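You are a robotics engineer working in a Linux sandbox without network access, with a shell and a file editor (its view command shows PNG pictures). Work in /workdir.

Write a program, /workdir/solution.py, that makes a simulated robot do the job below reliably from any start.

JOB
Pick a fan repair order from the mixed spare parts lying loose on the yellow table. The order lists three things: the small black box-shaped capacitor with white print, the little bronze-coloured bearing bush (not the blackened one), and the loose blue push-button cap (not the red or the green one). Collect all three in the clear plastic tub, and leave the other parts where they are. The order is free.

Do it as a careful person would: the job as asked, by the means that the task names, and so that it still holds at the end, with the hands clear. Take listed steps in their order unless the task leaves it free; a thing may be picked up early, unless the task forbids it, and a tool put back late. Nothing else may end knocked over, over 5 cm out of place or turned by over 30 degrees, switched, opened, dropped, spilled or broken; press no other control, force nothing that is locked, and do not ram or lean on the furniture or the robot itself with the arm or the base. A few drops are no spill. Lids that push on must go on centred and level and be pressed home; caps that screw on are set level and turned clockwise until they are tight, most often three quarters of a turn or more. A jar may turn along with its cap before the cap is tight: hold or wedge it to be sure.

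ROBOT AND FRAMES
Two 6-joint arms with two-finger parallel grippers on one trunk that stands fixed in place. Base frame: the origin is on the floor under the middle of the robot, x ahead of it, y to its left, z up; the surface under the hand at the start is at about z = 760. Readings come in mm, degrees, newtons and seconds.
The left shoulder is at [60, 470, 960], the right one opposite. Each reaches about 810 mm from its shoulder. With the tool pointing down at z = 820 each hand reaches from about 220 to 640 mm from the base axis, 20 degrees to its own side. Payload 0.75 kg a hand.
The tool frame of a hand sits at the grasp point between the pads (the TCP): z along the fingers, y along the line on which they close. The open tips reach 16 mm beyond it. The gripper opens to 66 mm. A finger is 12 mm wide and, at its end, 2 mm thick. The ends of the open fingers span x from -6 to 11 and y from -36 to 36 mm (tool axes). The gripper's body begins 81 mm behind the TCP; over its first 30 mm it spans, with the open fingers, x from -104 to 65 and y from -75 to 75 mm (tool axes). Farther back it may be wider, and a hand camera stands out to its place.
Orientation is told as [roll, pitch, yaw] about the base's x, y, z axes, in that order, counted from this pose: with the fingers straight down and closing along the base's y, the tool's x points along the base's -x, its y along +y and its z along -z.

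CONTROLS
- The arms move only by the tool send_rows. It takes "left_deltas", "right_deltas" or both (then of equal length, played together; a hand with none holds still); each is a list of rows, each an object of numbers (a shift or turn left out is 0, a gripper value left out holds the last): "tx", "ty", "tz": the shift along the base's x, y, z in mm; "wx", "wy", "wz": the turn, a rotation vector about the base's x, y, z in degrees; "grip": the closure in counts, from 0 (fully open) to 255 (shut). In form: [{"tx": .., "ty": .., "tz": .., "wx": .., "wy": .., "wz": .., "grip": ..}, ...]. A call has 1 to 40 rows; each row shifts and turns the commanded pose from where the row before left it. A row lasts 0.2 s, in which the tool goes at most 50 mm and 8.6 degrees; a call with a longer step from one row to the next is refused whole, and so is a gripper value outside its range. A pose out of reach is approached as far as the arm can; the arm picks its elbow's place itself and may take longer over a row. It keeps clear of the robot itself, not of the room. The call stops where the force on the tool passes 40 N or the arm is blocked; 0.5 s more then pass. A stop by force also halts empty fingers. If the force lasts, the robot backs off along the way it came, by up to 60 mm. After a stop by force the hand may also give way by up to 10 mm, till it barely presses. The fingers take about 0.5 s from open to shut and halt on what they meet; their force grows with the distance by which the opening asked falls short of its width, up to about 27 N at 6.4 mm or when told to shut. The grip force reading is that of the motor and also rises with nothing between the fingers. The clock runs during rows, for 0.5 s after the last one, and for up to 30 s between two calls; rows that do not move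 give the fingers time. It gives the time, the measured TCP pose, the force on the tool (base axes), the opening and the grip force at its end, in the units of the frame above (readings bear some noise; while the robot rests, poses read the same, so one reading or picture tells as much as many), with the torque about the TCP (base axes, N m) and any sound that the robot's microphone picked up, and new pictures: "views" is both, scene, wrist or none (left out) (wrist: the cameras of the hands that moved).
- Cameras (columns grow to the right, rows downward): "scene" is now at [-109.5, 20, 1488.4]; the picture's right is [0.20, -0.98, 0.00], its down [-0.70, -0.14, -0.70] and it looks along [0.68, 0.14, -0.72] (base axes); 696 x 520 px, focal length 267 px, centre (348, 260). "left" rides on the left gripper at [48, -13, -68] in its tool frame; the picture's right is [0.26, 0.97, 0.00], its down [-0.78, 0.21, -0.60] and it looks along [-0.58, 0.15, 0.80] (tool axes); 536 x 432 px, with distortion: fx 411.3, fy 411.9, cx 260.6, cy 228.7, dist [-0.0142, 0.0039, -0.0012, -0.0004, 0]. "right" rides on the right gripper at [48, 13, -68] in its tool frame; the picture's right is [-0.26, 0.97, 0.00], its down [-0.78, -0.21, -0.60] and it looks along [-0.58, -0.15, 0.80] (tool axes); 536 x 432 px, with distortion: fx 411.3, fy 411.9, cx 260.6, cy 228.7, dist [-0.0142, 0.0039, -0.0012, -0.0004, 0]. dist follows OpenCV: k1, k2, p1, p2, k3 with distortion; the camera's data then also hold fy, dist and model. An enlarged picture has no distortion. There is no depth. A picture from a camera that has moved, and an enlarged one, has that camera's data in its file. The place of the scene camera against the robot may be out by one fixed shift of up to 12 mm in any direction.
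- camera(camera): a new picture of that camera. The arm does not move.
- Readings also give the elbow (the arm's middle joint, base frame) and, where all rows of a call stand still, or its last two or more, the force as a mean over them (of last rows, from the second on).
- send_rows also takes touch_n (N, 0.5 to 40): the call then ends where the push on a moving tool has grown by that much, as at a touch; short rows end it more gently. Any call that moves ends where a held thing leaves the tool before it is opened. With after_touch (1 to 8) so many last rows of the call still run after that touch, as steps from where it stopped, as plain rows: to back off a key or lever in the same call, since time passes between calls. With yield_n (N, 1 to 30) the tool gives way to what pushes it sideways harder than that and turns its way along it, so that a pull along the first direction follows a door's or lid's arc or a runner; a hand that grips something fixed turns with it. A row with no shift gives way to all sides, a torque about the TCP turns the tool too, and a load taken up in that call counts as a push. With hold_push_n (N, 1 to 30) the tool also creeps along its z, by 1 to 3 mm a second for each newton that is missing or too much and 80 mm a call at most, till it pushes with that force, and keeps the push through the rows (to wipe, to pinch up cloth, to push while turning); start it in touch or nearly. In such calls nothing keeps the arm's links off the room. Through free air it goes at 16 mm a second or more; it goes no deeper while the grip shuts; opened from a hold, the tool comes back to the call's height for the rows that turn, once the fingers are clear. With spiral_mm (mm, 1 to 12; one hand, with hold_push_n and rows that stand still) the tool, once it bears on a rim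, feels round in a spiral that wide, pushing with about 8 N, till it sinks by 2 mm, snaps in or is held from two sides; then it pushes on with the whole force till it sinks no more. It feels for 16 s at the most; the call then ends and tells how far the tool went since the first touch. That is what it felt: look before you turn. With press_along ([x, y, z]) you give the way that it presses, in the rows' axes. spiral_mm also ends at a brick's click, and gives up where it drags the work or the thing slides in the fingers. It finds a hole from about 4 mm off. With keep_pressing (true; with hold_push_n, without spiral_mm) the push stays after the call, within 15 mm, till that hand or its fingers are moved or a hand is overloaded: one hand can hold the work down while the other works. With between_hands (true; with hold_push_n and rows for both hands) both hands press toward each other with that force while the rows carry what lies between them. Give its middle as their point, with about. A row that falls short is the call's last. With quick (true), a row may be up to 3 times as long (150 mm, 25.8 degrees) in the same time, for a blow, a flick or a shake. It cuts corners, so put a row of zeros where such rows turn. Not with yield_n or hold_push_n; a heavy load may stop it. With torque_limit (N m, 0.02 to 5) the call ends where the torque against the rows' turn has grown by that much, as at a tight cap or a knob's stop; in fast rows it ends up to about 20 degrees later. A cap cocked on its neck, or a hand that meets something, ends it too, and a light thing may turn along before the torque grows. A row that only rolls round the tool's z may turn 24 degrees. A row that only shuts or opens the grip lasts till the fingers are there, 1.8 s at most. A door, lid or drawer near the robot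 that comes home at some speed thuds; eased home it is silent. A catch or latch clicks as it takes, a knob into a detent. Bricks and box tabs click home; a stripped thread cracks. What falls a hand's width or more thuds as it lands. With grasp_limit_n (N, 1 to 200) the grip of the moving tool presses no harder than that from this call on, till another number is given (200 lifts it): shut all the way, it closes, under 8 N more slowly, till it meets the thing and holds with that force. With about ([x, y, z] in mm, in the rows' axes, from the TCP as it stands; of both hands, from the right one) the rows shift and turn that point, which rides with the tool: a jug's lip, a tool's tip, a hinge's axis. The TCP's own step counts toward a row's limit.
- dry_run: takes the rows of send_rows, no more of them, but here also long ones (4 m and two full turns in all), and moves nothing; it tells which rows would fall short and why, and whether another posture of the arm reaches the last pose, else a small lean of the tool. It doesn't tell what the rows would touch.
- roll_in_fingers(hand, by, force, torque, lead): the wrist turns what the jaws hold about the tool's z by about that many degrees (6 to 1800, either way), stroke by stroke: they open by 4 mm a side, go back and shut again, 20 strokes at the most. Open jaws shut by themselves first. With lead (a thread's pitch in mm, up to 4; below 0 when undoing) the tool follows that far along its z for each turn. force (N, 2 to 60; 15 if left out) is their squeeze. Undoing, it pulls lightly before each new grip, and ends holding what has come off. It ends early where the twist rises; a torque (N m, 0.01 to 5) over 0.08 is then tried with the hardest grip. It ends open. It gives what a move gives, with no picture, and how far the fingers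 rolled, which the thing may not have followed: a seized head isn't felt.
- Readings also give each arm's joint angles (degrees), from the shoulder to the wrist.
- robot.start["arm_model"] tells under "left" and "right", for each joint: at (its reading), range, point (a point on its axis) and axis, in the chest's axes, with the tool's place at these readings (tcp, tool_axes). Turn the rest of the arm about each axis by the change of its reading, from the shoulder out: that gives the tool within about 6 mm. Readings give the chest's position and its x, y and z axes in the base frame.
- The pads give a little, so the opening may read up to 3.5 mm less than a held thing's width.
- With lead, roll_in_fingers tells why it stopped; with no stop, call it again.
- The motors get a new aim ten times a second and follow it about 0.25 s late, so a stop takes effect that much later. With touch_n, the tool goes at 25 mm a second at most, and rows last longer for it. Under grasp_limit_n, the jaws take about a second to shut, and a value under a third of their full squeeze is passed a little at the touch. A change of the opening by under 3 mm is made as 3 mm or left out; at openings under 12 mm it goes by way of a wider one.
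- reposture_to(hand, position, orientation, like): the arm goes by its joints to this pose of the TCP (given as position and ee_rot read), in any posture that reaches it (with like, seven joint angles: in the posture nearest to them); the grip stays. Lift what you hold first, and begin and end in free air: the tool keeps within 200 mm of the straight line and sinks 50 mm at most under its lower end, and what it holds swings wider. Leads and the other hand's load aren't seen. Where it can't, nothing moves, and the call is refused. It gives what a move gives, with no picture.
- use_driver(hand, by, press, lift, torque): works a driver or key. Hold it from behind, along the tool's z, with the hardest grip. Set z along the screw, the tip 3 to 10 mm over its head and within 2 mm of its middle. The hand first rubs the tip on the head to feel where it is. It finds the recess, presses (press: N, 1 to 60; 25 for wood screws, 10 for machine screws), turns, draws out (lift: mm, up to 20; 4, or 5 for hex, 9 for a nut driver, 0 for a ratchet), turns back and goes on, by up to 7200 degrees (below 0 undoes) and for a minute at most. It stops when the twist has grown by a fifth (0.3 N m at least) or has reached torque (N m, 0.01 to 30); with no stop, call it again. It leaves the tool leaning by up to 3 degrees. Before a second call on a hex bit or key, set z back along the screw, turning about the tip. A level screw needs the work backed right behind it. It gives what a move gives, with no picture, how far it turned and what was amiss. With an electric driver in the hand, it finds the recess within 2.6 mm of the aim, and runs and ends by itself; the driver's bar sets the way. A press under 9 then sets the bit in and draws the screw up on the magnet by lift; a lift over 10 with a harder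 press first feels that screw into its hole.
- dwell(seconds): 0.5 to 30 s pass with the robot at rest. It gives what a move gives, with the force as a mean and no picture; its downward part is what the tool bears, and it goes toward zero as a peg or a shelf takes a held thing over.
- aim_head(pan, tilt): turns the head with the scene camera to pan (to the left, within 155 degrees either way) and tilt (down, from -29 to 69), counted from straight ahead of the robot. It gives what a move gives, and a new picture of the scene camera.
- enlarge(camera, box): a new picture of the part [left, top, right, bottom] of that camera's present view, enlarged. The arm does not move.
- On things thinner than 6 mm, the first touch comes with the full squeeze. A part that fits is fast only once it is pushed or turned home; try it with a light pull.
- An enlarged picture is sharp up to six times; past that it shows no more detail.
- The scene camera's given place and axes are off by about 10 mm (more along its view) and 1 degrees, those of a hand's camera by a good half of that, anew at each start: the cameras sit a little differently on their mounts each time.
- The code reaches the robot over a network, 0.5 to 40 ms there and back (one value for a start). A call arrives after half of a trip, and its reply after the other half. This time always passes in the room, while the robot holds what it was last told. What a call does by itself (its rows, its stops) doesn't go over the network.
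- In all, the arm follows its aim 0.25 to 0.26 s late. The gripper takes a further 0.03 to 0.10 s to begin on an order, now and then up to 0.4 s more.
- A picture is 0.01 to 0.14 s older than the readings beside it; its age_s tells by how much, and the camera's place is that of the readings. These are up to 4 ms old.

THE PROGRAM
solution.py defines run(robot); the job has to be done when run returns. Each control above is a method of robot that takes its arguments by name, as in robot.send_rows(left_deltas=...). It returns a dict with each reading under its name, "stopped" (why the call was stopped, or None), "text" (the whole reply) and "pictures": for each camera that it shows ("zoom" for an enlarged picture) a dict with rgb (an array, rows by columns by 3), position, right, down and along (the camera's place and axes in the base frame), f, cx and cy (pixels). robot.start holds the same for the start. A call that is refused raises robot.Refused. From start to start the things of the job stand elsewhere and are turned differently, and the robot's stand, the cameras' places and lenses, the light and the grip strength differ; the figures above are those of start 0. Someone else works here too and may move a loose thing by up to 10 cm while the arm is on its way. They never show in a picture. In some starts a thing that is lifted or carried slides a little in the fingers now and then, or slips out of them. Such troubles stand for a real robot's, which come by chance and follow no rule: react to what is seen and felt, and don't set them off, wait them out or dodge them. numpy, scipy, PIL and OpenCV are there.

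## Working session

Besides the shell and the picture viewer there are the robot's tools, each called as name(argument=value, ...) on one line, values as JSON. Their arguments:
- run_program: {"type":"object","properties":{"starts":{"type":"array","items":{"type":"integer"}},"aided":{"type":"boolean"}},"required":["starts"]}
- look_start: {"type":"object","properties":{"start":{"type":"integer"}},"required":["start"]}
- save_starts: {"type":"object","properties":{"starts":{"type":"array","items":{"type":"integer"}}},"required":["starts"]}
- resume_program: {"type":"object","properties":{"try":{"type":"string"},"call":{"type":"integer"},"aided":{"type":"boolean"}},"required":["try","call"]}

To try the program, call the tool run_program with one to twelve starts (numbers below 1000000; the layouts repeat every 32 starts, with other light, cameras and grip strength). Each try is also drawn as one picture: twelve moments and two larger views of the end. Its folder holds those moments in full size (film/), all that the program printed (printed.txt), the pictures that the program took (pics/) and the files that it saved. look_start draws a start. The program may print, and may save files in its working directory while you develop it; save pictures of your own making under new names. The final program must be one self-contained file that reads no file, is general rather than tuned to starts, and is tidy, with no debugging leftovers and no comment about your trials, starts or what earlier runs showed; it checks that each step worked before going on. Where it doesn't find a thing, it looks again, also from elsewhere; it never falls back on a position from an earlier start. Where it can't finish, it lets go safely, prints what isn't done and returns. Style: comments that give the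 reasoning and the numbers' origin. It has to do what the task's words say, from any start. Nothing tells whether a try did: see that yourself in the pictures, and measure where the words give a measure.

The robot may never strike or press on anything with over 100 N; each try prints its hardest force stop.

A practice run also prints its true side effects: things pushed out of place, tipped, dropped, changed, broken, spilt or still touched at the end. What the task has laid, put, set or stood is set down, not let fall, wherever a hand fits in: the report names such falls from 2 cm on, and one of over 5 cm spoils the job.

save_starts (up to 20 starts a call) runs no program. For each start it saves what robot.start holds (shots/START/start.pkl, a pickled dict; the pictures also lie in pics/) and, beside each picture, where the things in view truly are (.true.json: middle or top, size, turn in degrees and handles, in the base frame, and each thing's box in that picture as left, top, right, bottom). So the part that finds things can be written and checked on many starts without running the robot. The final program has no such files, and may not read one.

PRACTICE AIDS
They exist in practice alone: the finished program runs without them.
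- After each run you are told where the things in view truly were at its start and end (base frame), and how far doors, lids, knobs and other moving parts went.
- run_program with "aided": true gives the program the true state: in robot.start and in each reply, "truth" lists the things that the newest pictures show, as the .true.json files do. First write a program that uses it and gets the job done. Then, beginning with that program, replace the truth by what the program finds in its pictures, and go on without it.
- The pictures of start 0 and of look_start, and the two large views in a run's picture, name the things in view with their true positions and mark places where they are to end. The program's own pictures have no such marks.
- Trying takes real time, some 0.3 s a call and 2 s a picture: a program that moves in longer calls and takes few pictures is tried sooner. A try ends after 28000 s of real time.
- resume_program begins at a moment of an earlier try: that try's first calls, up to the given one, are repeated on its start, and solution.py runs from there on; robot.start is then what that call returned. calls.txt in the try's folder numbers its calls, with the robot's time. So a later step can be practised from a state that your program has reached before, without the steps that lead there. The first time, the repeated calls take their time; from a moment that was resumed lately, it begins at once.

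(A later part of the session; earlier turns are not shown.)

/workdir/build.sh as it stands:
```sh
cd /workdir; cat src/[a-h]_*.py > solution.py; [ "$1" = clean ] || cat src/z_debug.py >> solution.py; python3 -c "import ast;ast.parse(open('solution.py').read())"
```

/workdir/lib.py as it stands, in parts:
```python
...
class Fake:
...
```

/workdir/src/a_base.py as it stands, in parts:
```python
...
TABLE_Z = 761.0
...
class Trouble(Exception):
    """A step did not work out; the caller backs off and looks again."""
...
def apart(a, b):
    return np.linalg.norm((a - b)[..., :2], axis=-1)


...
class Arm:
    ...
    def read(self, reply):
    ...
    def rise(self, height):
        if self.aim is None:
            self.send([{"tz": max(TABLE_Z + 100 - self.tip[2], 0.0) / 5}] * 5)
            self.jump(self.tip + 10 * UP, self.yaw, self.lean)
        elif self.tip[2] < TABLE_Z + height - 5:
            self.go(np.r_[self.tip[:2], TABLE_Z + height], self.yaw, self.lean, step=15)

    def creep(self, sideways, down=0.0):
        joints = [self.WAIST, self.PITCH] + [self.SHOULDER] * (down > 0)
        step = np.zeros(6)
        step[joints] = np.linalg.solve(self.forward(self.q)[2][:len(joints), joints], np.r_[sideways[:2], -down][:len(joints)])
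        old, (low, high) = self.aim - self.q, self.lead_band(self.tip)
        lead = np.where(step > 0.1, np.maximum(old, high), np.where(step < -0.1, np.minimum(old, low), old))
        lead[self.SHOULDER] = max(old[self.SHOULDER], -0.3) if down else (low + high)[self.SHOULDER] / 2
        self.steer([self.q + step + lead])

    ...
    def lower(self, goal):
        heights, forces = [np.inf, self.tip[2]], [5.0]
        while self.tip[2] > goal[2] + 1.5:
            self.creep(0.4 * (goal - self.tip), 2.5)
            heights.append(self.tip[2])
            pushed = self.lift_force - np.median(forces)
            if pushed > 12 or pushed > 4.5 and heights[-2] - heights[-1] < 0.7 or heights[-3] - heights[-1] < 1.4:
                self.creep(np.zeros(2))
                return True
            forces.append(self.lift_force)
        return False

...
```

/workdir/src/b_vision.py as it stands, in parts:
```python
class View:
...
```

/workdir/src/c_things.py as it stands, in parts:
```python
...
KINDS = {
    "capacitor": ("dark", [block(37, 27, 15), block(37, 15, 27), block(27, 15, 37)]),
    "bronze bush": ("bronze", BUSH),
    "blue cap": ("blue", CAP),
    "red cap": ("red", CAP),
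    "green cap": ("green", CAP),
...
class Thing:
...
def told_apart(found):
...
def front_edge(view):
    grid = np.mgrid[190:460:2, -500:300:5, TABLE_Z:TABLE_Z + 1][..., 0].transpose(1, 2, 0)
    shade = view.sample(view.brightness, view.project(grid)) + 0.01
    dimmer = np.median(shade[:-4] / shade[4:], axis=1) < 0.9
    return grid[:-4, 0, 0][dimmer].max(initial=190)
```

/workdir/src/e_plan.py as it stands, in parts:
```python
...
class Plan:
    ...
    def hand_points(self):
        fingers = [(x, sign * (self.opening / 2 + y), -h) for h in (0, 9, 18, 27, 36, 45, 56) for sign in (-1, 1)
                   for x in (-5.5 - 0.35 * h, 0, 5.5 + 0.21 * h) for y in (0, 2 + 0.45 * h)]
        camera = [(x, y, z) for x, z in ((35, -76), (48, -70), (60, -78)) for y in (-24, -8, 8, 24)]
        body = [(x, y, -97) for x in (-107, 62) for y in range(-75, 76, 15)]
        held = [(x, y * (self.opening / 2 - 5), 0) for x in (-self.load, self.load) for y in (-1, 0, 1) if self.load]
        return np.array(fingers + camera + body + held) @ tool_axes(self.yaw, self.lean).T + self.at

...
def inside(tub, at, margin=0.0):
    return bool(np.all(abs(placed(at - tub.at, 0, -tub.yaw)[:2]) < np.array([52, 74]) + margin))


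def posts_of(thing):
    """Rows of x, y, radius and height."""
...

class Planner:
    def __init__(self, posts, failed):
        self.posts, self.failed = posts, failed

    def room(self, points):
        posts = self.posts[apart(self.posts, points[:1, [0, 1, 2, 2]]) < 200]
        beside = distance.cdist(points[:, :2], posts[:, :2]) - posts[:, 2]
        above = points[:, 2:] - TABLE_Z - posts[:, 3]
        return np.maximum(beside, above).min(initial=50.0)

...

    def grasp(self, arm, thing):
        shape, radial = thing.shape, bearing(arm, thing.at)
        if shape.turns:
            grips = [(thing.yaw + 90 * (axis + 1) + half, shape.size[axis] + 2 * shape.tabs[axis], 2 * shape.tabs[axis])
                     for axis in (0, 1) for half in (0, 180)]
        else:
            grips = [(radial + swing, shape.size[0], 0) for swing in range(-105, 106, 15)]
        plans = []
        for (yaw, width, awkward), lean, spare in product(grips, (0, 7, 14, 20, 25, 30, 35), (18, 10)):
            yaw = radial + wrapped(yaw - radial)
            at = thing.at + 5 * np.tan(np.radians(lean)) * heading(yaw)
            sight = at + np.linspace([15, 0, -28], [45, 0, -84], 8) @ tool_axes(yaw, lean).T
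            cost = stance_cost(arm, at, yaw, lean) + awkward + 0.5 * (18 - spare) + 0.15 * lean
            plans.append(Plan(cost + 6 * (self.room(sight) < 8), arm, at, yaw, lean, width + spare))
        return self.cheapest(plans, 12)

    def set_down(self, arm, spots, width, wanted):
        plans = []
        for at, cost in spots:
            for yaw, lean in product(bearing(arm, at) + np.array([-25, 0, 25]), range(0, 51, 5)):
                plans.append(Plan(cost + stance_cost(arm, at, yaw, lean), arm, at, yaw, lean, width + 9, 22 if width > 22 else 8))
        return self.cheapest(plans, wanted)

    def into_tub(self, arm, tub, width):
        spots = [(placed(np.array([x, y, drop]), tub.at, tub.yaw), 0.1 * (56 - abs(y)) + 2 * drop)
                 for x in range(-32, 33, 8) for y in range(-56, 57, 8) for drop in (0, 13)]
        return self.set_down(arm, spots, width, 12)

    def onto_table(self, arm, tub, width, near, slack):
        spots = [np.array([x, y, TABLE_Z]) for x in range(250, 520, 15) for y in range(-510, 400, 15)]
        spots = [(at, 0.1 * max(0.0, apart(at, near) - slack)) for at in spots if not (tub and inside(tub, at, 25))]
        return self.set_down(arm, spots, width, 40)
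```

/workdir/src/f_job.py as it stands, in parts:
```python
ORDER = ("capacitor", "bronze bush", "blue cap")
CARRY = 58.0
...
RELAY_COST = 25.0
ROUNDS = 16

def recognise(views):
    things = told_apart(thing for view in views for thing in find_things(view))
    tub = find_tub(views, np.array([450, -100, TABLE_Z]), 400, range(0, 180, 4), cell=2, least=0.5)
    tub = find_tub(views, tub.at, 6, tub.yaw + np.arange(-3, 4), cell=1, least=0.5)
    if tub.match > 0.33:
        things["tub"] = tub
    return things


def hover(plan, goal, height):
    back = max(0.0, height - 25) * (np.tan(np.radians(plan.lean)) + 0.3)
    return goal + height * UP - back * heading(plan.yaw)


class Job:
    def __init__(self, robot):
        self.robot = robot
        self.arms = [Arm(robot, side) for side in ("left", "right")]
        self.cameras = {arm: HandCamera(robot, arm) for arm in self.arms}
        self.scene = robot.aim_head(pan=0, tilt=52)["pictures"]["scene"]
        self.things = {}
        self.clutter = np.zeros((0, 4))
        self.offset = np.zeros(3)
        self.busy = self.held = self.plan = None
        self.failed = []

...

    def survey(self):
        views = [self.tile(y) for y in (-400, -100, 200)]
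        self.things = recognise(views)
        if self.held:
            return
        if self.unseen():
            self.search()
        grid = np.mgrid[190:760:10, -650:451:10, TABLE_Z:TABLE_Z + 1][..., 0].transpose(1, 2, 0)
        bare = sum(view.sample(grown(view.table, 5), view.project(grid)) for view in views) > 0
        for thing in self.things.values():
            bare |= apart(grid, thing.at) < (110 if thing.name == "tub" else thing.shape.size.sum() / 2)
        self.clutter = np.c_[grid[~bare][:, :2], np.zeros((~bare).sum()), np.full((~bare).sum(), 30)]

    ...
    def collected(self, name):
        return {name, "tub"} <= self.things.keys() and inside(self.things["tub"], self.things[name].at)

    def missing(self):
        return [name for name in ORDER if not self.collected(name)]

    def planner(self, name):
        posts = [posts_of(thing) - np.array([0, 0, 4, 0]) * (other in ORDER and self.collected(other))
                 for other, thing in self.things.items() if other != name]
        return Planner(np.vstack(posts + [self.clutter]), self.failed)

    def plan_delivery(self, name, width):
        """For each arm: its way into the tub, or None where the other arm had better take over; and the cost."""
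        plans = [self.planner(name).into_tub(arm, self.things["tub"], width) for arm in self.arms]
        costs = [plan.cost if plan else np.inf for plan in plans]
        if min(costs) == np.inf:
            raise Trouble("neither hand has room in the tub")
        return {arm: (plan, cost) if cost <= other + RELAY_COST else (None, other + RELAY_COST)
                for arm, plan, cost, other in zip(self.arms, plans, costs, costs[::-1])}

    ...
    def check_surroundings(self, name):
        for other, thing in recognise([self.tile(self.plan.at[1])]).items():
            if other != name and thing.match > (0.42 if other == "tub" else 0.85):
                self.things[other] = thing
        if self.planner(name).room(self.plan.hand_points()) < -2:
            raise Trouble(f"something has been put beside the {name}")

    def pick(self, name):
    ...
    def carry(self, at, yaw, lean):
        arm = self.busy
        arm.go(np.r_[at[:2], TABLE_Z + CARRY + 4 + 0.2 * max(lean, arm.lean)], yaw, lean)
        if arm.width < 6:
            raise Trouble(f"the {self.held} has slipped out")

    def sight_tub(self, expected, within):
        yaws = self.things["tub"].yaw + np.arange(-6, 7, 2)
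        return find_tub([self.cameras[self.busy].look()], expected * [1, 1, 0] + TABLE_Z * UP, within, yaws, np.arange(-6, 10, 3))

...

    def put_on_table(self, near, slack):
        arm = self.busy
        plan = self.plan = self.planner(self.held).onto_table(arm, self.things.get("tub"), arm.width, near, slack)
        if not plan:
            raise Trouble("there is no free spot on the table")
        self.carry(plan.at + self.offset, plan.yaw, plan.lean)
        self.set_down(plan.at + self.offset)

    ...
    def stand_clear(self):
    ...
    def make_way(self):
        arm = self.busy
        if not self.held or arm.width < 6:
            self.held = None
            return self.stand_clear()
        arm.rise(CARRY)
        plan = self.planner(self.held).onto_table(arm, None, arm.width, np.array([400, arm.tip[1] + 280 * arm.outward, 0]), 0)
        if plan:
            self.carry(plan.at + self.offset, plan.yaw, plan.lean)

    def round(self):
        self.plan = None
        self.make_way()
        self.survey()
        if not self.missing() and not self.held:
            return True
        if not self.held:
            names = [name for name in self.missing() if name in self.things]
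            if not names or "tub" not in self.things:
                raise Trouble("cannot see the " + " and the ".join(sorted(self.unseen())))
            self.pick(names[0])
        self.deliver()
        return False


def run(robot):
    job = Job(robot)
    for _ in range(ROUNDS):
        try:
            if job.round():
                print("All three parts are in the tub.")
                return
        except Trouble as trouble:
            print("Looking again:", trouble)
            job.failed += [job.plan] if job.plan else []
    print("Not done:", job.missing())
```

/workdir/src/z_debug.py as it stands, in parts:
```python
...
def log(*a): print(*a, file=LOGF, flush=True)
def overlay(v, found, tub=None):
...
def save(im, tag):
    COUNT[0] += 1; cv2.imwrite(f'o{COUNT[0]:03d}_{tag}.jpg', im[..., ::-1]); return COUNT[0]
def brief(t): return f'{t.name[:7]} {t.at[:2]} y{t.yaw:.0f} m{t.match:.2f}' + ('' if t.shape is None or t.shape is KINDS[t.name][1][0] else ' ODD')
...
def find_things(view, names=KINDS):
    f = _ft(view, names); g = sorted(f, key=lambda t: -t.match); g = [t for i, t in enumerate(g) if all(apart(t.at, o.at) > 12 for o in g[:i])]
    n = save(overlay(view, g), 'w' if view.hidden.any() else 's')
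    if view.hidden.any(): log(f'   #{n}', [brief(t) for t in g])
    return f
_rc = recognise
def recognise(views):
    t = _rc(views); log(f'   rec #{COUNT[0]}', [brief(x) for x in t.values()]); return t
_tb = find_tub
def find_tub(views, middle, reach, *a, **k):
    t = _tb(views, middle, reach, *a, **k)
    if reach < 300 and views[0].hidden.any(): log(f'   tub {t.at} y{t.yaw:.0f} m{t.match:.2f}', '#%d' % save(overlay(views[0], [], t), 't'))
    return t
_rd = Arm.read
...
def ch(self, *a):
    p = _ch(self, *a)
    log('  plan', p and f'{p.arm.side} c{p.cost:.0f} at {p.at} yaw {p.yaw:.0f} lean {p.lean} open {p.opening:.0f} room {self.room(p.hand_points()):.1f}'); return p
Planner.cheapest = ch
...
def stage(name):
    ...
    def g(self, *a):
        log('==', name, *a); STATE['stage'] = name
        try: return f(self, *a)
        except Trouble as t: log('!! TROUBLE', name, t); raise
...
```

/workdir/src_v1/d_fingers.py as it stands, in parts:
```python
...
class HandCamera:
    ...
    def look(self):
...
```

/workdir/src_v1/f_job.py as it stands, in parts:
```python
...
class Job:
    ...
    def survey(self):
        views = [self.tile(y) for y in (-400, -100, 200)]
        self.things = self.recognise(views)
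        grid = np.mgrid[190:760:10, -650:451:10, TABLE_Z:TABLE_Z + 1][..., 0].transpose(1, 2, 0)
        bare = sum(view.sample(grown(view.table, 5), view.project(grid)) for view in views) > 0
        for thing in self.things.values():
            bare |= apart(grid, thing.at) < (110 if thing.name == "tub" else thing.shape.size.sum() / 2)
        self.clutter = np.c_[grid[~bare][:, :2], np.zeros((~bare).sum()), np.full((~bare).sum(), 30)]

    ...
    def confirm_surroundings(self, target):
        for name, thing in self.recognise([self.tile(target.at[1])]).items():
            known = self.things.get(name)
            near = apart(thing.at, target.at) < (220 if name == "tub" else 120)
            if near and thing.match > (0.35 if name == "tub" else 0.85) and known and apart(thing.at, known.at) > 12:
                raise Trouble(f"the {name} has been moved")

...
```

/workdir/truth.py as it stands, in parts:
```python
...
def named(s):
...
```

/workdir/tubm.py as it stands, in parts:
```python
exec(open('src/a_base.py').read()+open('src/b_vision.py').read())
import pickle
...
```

View /workdir/tmp/m.png

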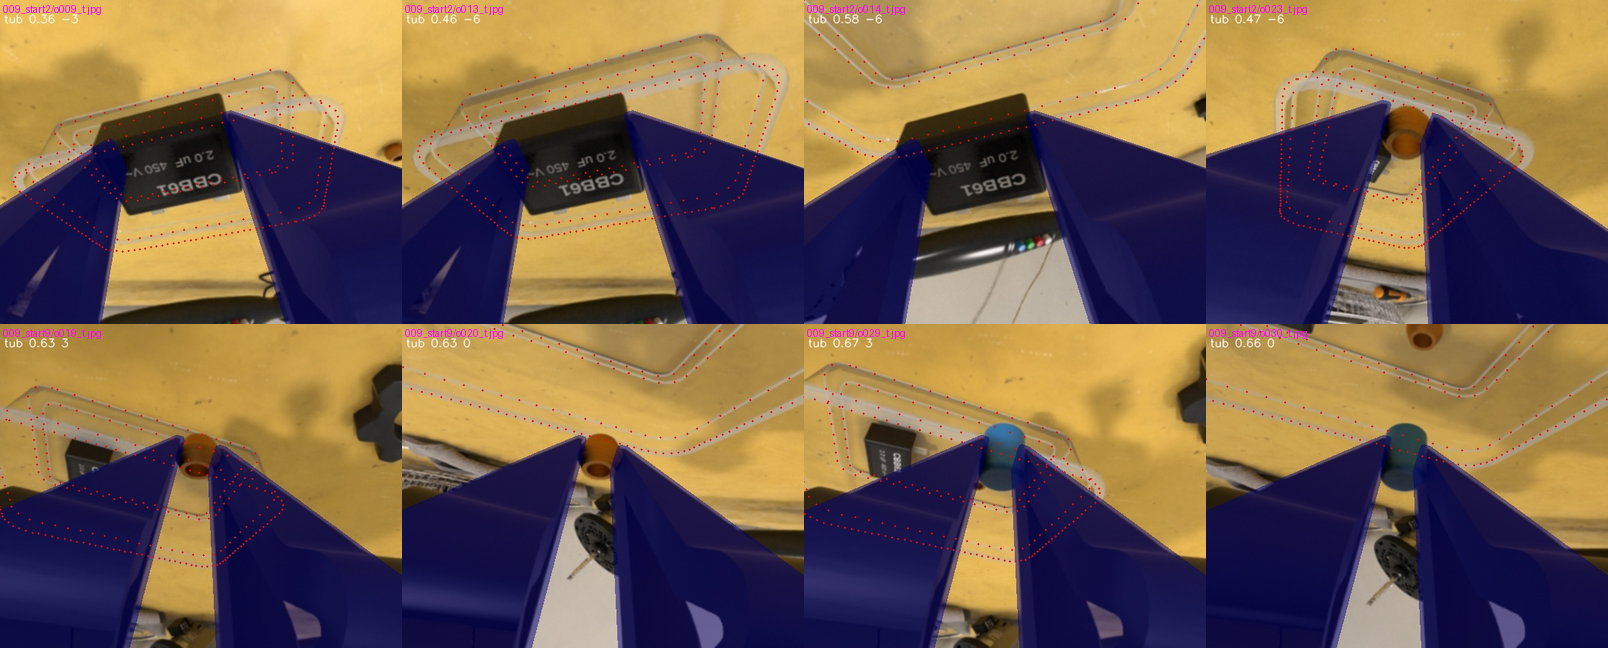

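```bash
cd /workdir && python3 - <<'EOF'
s=open('src/a_base.py').read()
s=s.replace("if down else (low + high)[self.SHOULDER] / 2","if down else -0.8")
s=s.replace("self.creep(0.4 * (goal - self.tip), 2.5)","self.creep(0.3 * (goal - self.tip), 2.5)")
open('src/a_base.py','w').write(s)

s=open('src/e_plan.py').read()
s=s.replace("held = [(x, y * (self.opening / 2 - 5), 0) for x in (-self.load, self.load) for y in (-1, 0, 1) if self.load]",
"held = [(x * self.load, y * (self.opening / 2 - 5), 0) for x in (-1, 0, 1) for y in (-1, 0, 1) if self.load]")
a=s.index("class Planner:"); b=s.index("    def grasp(self")
s=s[:a]+'''def room(points, posts):
    posts = posts[apart(posts, points[:1, [0, 1, 2, 2]]) < 200]
    beside = distance.cdist(points[:, :2], posts[:, :2]) - posts[:, 2]
    above = points[:, 2:] - TABLE_Z - posts[:, 3]
    return np.maximum(beside, above).min(initial=50.0)


class Planner:
    def __init__(self, posts, loose, failed):
        self.posts, self.loose, self.failed = posts, loose, failed

    def cheapest(self, plans, wanted):
        best = None
        for plan in sorted(plans, key=lambda plan: plan.cost):
            if plan.cost >= (best.cost if best else np.inf):
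                break
            points = plan.hand_points()
            free = room(points, self.posts)
            plan.cost += 60 * max(0.0, 1 - free / wanted) ** 2 + 12 * sum(map(plan.like, self.failed))
            plan.cost += 20 * max(0.0, 1 - room(points, self.loose) / 8) ** 2
            if free > 0 and (not best or plan.cost < best.cost):
                best = plan
        return best

'''+s[b:]
s=s.replace("(self.room(sight) < 8)","(room(sight, self.posts) < 8)")
a=s.index("    def onto_table(")
s=s[:a]+'''    def onto_table(self, arm, tub, width, edge, near, slack):
        spots = [np.array([x, y, TABLE_Z]) for x in np.arange(edge + 75, 540, 15) for y in range(-510, 400, 15)]
        spots = [(at, 0.1 * max(0.0, apart(at, near) - slack)) for at in spots if not (tub and inside(tub, at, 25))]
        return self.set_down(arm, spots, width, 40)
'''
open('src/e_plan.py','w').write(s)

s=open('src/f_job.py').read()
a=s.index("def recognise(views):"); b=s.index("def hover(")
s=s[:a]+s[b:]
s=s.replace('''        self.things = {}
        self.clutter''','''        self.edge = front_edge(View(self.scene))
        self.things = {}
        self.clutter''')
s=s.replace('''    def survey(self):''','''    def misses_at(self, thing):
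        return sum(apart(plan.at, thing.at) < 12 for plan in self.failed if not plan.load)

    def recognise(self, views):
        things = told_apart(replace(thing, match=thing.match - 0.06 * self.misses_at(thing))
                            for view in views for thing in find_things(view) if thing.at[0] > self.edge - 15)
        tub = find_tub(views, np.array([450, -100, TABLE_Z]), 400, range(0, 180, 4), cell=2, least=0.5)
        tub = find_tub(views, tub.at, 6, tub.yaw + np.arange(-3, 4), cell=1, least=0.5)
        if tub.match > 0.33:
            things["tub"] = tub
        return things

    def survey(self):''')
s=s.replace("= recognise(","= self.recognise(").replace("in recognise(","in self.recognise(")
a=s.index("    def planner(self"); b=s.index("    def plan_delivery")
s=s[:a]+'''    def planner(self, name):
        posts, loose = [self.clutter], [np.zeros((0, 4))]
        for other in self.things.keys() - {name}:
            (loose if other in ORDER and self.collected(other) else posts).append(posts_of(self.things[other]))
        return Planner(np.vstack(posts), np.vstack(loose), self.failed)

'''+s[b:]
s=s.replace("if self.planner(name).room(self.plan.hand_points()) < -2:","if room(self.plan.hand_points(), self.planner(name).posts) < -2:")
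a=s.index("    def sight_tub(self"); b=s.index("    def put_on_table")
s=s[:a]+'''    def sight_tub(self):
        tub = self.things["tub"]
        seen = find_tub([self.cameras[self.busy].look()], tub.at + self.offset, 130, tub.yaw + np.arange(-6, 7, 2), range(-9, 10, 3))
        if seen.match < 0.35 or apart(seen.at, tub.at + self.offset) > 30:
            raise Trouble("the tub is not where it was")
        return (seen.at - tub.at) * [1, 1, 0]

    def deliver(self):
        arm = self.busy
        plan = self.plan = self.plan_delivery(self.held, arm.width)[arm][0] if "tub" in self.things else None
        if not plan:
            return self.put_on_table(self.arms[arm is self.arms[0]].shoulder, 520)
        goal = plan.at + self.offset
        for _ in range(3):
            self.carry(goal, plan.yaw, plan.lean)
            goal = plan.at + self.sight_tub()
            if apart(goal, arm.tip) < 6:
                break
        self.set_down(goal)

'''+s[b:]
s=s.replace('self.things.get("tub"), arm.width, near, slack)','self.things.get("tub"), arm.width, self.edge, near, slack)')
s=s.replace("onto_table(arm, None, arm.width, np.array","onto_table(arm, None, arm.width, self.edge, np.array")
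s=s.replace("self.pick(names[0])","self.pick(min(names, key=lambda name: self.misses_at(self.things[name])))")
a=s.index("def run(robot):")
s=s[:a].rstrip()+'''

    def give_up(self):
        if self.held and self.busy.width > 6:
            self.busy.rise(CARRY)
            self.put_on_table(self.busy.tip, 0)
        self.stand_clear()


def run(robot):
    job = Job(robot)
    for _ in range(ROUNDS):
        try:
            if job.round():
                print("All three parts are in the tub.")
                return
        except Trouble as trouble:
            print("Looking again:", trouble)
            job.failed += [job.plan] if job.plan else []
    for _ in range(3):
        try:
            job.give_up()
            break
        except Trouble as trouble:
            print("While letting go:", trouble)
    print("Not done. Not seen in the tub:", ", ".join(job.missing()))
'''
open('src/f_job.py','w').write(s)

s=open('src/z_debug.py').read()
s=s.replace('''_rc = recognise
def recognise(views):
    t = _rc(views); log(f'   rec #{COUNT[0]}', [brief(x) for x in t.values()]); return t
''','''_rc = Job.recognise
def rc(self, views):
    t = _rc(self, views); log(f'   rec #{COUNT[0]}', [brief(x) for x in t.values()]); return t
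Job.recognise = rc
def dump(v, n, **k): pickle.dump(dict(png=cv2.imencode('.png', np.uint8(v.rgb))[1], hidden=np.packbits(v.hidden), position=v.position, axes=v.axes, focal=v.focal, middle=v.middle, **k), open(f'v{n:03d}.pkl', 'wb'))
_ot = Arm.open_to
def ot(self, w):
    job = STATE['job']
    if job.held and STATE['stage'] == 'deliver':
        tub = job.things['tub']; t = find_tub([job.cameras[self].look()], tub.at + job.offset, 130, tub.yaw + np.arange(-6, 7, 2), range(-9, 10, 3))
        log(f'  STAT release {job.held} z {self.tip[2]:.1f} lean {self.lean:.0f} plan z {job.plan.at[2]:.0f} tub shift', t.at - STATE['tub'].at, f'm{t.match:.2f} before m{STATE["tub"].match:.2f}')
    _ot(self, w)
Arm.open_to = ot
_st = Job.sight_tub
def st(self):
    r = _st(self); STATE['tub'] = STATE['last']; log('  STAT tubshift', r - self.offset); return r
Job.sight_tub = st
''')
s=s.replace("""'#%d' % save(overlay(views[0], [], t), 't'))
""","""'#%d' % save(overlay(views[0], [], t), 't')); dump(views[0], COUNT[0], expected=middle, yaw=t.yaw); STATE['last'] = t
""")
s=s.replace("room {self.room(p.hand_points()):.1f}","room {room(p.hand_points(), self.posts):.1f} loose {room(p.hand_points(), self.loose):.1f}")
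s=s.replace("STATE['stage'] = name","STATE['stage'] = name; STATE['job'] = self")
open('src/z_debug.py','w').write(s)
EOF
sh build.sh
cat > t5.py <<'EOF'
exec(open('lib.py').read())
NM={'capacitor':'capacitor','bush':'bronze bush','blue':'blue cap','red':'red cap','green':'green cap','black':'blackened bush','knob':'knob','nut':'guard nut','tub':'tub'}
for s in range(32):
    N=named(s); R=Fake(pickle.load(open(f'shots/{s}/start.pkl','rb'))); J=Job.__new__(Job); J.arms=arms=[Arm(R,k) for k in ('left','right')]; J.clutter=np.zeros((0,4)); J.failed=[]
    J.things=T={n:Thing(n,np.r_[N[k]['centre'][:2],761],N[k]['yaw'],KINDS[n][1][0] if n!='tub' else None,1) for k,n in NM.items() if k in N}
    out=f"{s:2} d={min(apart(T['tub'].at,a.shoulder) for a in arms):.0f}"; t0=time.time()
    for n in [n for n in ORDER if n in T]:
        pl=J.planner(n); w=T[n].shape.size[0]-2
        P=[pl.into_tub(a,T['tub'],w) for a in arms]; G=[pl.grasp(a,T[n]) for a in arms]
        c=[p.cost if p else np.inf for p in P]; tot=[(g.cost if g else np.inf)+min(c[i],RELAY_COST+c[1-i]) for i,g in enumerate(G)]; i=int(np.argmin(tot)); j=i if c[i]<=RELAY_COST+c[1-i] else 1-i
        g,p=G[i],P[j]
        if not p or not g: out+=' | FAIL'; continue
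        out+=f" | {g.arm.side[0]} l{g.lean:2} r{room(g.hand_points(),pl.posts):2.0f} {'>' if i==j else 'R'} l{p.lean:2} r{room(p.hand_points(),pl.posts):2.0f} s{room(p.hand_points(),pl.loose):2.0f} z{p.at[2]-761:2.0f} c{p.cost:2.0f}"
        T[n].at=p.at*[1,1,0]+[0,0,761]; T[n].yaw=p.yaw+90
    print(out,round(time.time()-t0,1))
EOF
python3 t5.py
```

```text
 0 d=608 | r l 0 r45 > l15 r10 s50 z 0 c14 | l l 0 r30 > l30 r10 s10 z 0 c13 | r l 0 r50 > l30 r11 s 5 z 0 c22 2.5
 1 d=669 | r l 0 r27 > l35 r 8 s50 z13 c58 | l l 0 r18 > l20 r 6 s22 z 0 c40 2.3
 2 d=684 | r l 0 r50 > l45 r 9 s50 z 0 c24 | l l 0 r36 > l40 r 7 s 7 z 0 c30 | l l 0 r34 > l25 r 7 s12 z13 c51 2.3
 3 d=471 | r l 0 r11 > l 0 r13 s50 z 0 c 5 | l l 0 r23 R l 0 r13 s10 z 0 c 3 | r l 0 r34 > l 0 r13 s 2 z 0 c14 1.7
 4 d=603 | r l 0 r50 > l10 r10 s50 z 0 c10 | r l14 r14 > l30 r13 s10 z 0 c10 | r l14 r21 > l25 r10 s 4 z 0 c16 2.7
 5 d=541 | r l 0 r15 > l 0 r13 s50 z 0 c 4 | r l25 r22 > l10 r12 s 7 z 0 c 5 | r l 7 r14 > l10 r 9 s 8 z 0 c 8 1.7
 6 d=516 | r l 0 r16 > l 0 r11 s50 z 0 c 4 | r l30 r15 > l 0 r11 s36 z 0 c 2 | r l 0 r44 > l 0 r16 s10 z 0 c 3 0.5
 7 d=609 | r l 0 r35 > l15 r10 s50 z 0 c 9 | l l 0 r50 > l20 r 7 s18 z 0 c27 | r l 7 r25 > l25 r10 s 2 z 0 c28 2.7
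 8 d=583 | r l 0 r50 > l 5 r12 s50 z 0 c 5 | r l14 r50 > l10 r11 s 7 z 0 c 6 1.1
 9 d=677 | r l 7 r26 > l40 r 4 s50 z 0 c48 | l l25 r16 > l30 r 7 s 3 z 0 c43 | l l14 r50 > l30 r 9 s 2 z13 c60 2.3
10 d=519 | r l 0 r18 > l 0 r13 s50 z 0 c 4 | l l 0 r23 > l25 r 9 s13 z 0 c14 | r l 0 r15 > l 0 r11 s 7 z 0 c 4 1.4
11 d=642 | r l 0 r16 > l25 r10 s50 z 0 c14 | l l 0 r11 > l25 r11 s 5 z 0 c12 | l l 0 r36 > l15 r 9 s 1 z 0 c28 2.3
12 d=499 | r l 0 r50 > l 0 r13 s50 z 0 c 5 | r l30 r14 > l 0 r15 s11 z 0 c 3 | r l 0 r42 > l 0 r11 s 2 z 0 c14 1.2
13 d=637 | r l 0 r48 R l15 r 7 s50 z 0 c17 | l l 0 r50 > l30 r13 s13 z 0 c17 1.2
14 d=618 | r l 0 r33 > l15 r 8 s50 z 0 c12 | l l 7 r19 > l35 r 8 s10 z 0 c20 | r l20 r50 > l30 r13 s 4 z 0 c22 2.3
15 d=543 | r l 0 r31 > l 0 r12 s50 z 0 c 4 | r l30 r12 > l 5 r14 s 7 z 0 c 4 | r l 0 r13 > l10 r 9 s 5 z 0 c11 2.1
16 d=656 | r l 0 r21 > l20 r 7 s50 z 0 c25 | l l 0 r43 > l45 r 9 s 8 z 0 c25 | l l 0 r50 > l20 r 7 s 9 z 0 c42 3.0
17 d=647 | r l 0 r29 > l20 r 7 s50 z 0 c37 | l l 0 r50 > l20 r 7 s 5 z 0 c24 | l l 0 r50 > l15 r 6 s 2 z 0 c40 3.9
18 d=609 | r l 0 r44 > l15 r 8 s50 z 0 c15 | l l 0 r15 > l10 r12 s11 z 0 c 7 | l l 0 r35 > l20 r 9 s 8 z 0 c13 2.0
19 d=555 | r l 0 r28 > l 0 r 9 s50 z 0 c 7 | r l35 r26 > l10 r12 s18 z 0 c 4 | r l14 r50 > l 5 r12 s 7 z 0 c 6 0.6
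20 d=510 | r l 0 r50 > l 0 r14 s50 z 0 c 4 | r l30 r17 > l 5 r10 s 7 z 0 c 6 | r l 7 r19 > l 0 r 9 s 7 z 0 c 7 1.0
21 d=610 | r l 0 r21 R l15 r 9 s50 z 0 c11 | l l 0 r50 > l30 r13 s 7 z 0 c12 | l l 0 r18 > l25 r10 s 0 z 0 c31 3.2
22 d=508 | r l 0 r27 > l 0 r14 s50 z 0 c 4 | l l 0 r32 R l15 r11 s 9 z 0 c 6 | r l 0 r18 > l10 r 9 s 8 z 0 c 8 2.1
23 d=623 | r l 0 r40 R l15 r10 s50 z 0 c12 | l l 0 r19 > l30 r10 s 8 z 0 c17 | l l 0 r50 > l20 r 7 s 6 z 0 c35 3.0
24 d=512 | r l 0 r29 > l 0 r13 s50 z 0 c 5 | l l 0 r14 > l25 r 9 s13 z 0 c17 | r l 7 r11 > l20 r10 s 7 z 0 c 7 1.9
25 d=571 | r l 0 r38 > l 5 r12 s50 z 0 c 5 | r l 7 r31 > l15 r10 s 8 z 0 c 7 | r l 0 r36 > l10 r10 s 9 z 0 c 7 1.7
26 d=595 | r l 0 r36 > l10 r11 s50 z 0 c 7 | r l 0 r50 > l25 r12 s10 z 0 c 9 1.4
27 d=573 | r l 0 r37 > l 5 r13 s50 z 0 c 5 | r l30 r13 > l15 r10 s 8 z 0 c 7 1.0
28 d=619 | r l 0 r 9 > l15 r10 s50 z 0 c13 | l l 0 r16 R l30 r11 s10 z 0 c17 | l l 0 r29 R l30 r10 s 1 z 0 c31 2.7
29 d=583 | r l 0 r27 > l 5 r12 s50 z 0 c 6 | r l20 r50 > l20 r13 s12 z 0 c 7 | r l 0 r38 > l20 r 9 s 5 z 0 c16 2.6
30 d=673 | r l 0 r50 > l50 r 9 s50 z 0 c31 | l l 0 r29 > l20 r 5 s 6 z 0 c33 | l l 0 r25 > l20 r 8 s 4 z13 c48 2.0
31 d=608 | r l 0 r16 > l15 r10 s50 z 0 c 9 | l l 0 r16 > l15 r 9 s17 z 0 c10 | l l 0 r50 > l15 r10 s 2 z 0 c27 2.2
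```

```bash
cd /workdir && sh build.sh && wc -l solution.py && cat > rep.sh <<'EOF'
# rep.sh RUN : short report per start
for d in /workdir/runs/$1_start*; do echo "#### $(basename $d)"; grep -E "STAT (touch|release)|TROUBLE|== (search|put_on)" $d/log.txt | sed -E 's/^ +STAT //' | cut -c1-140; done
EOF
```

```text
971 solution.py
```

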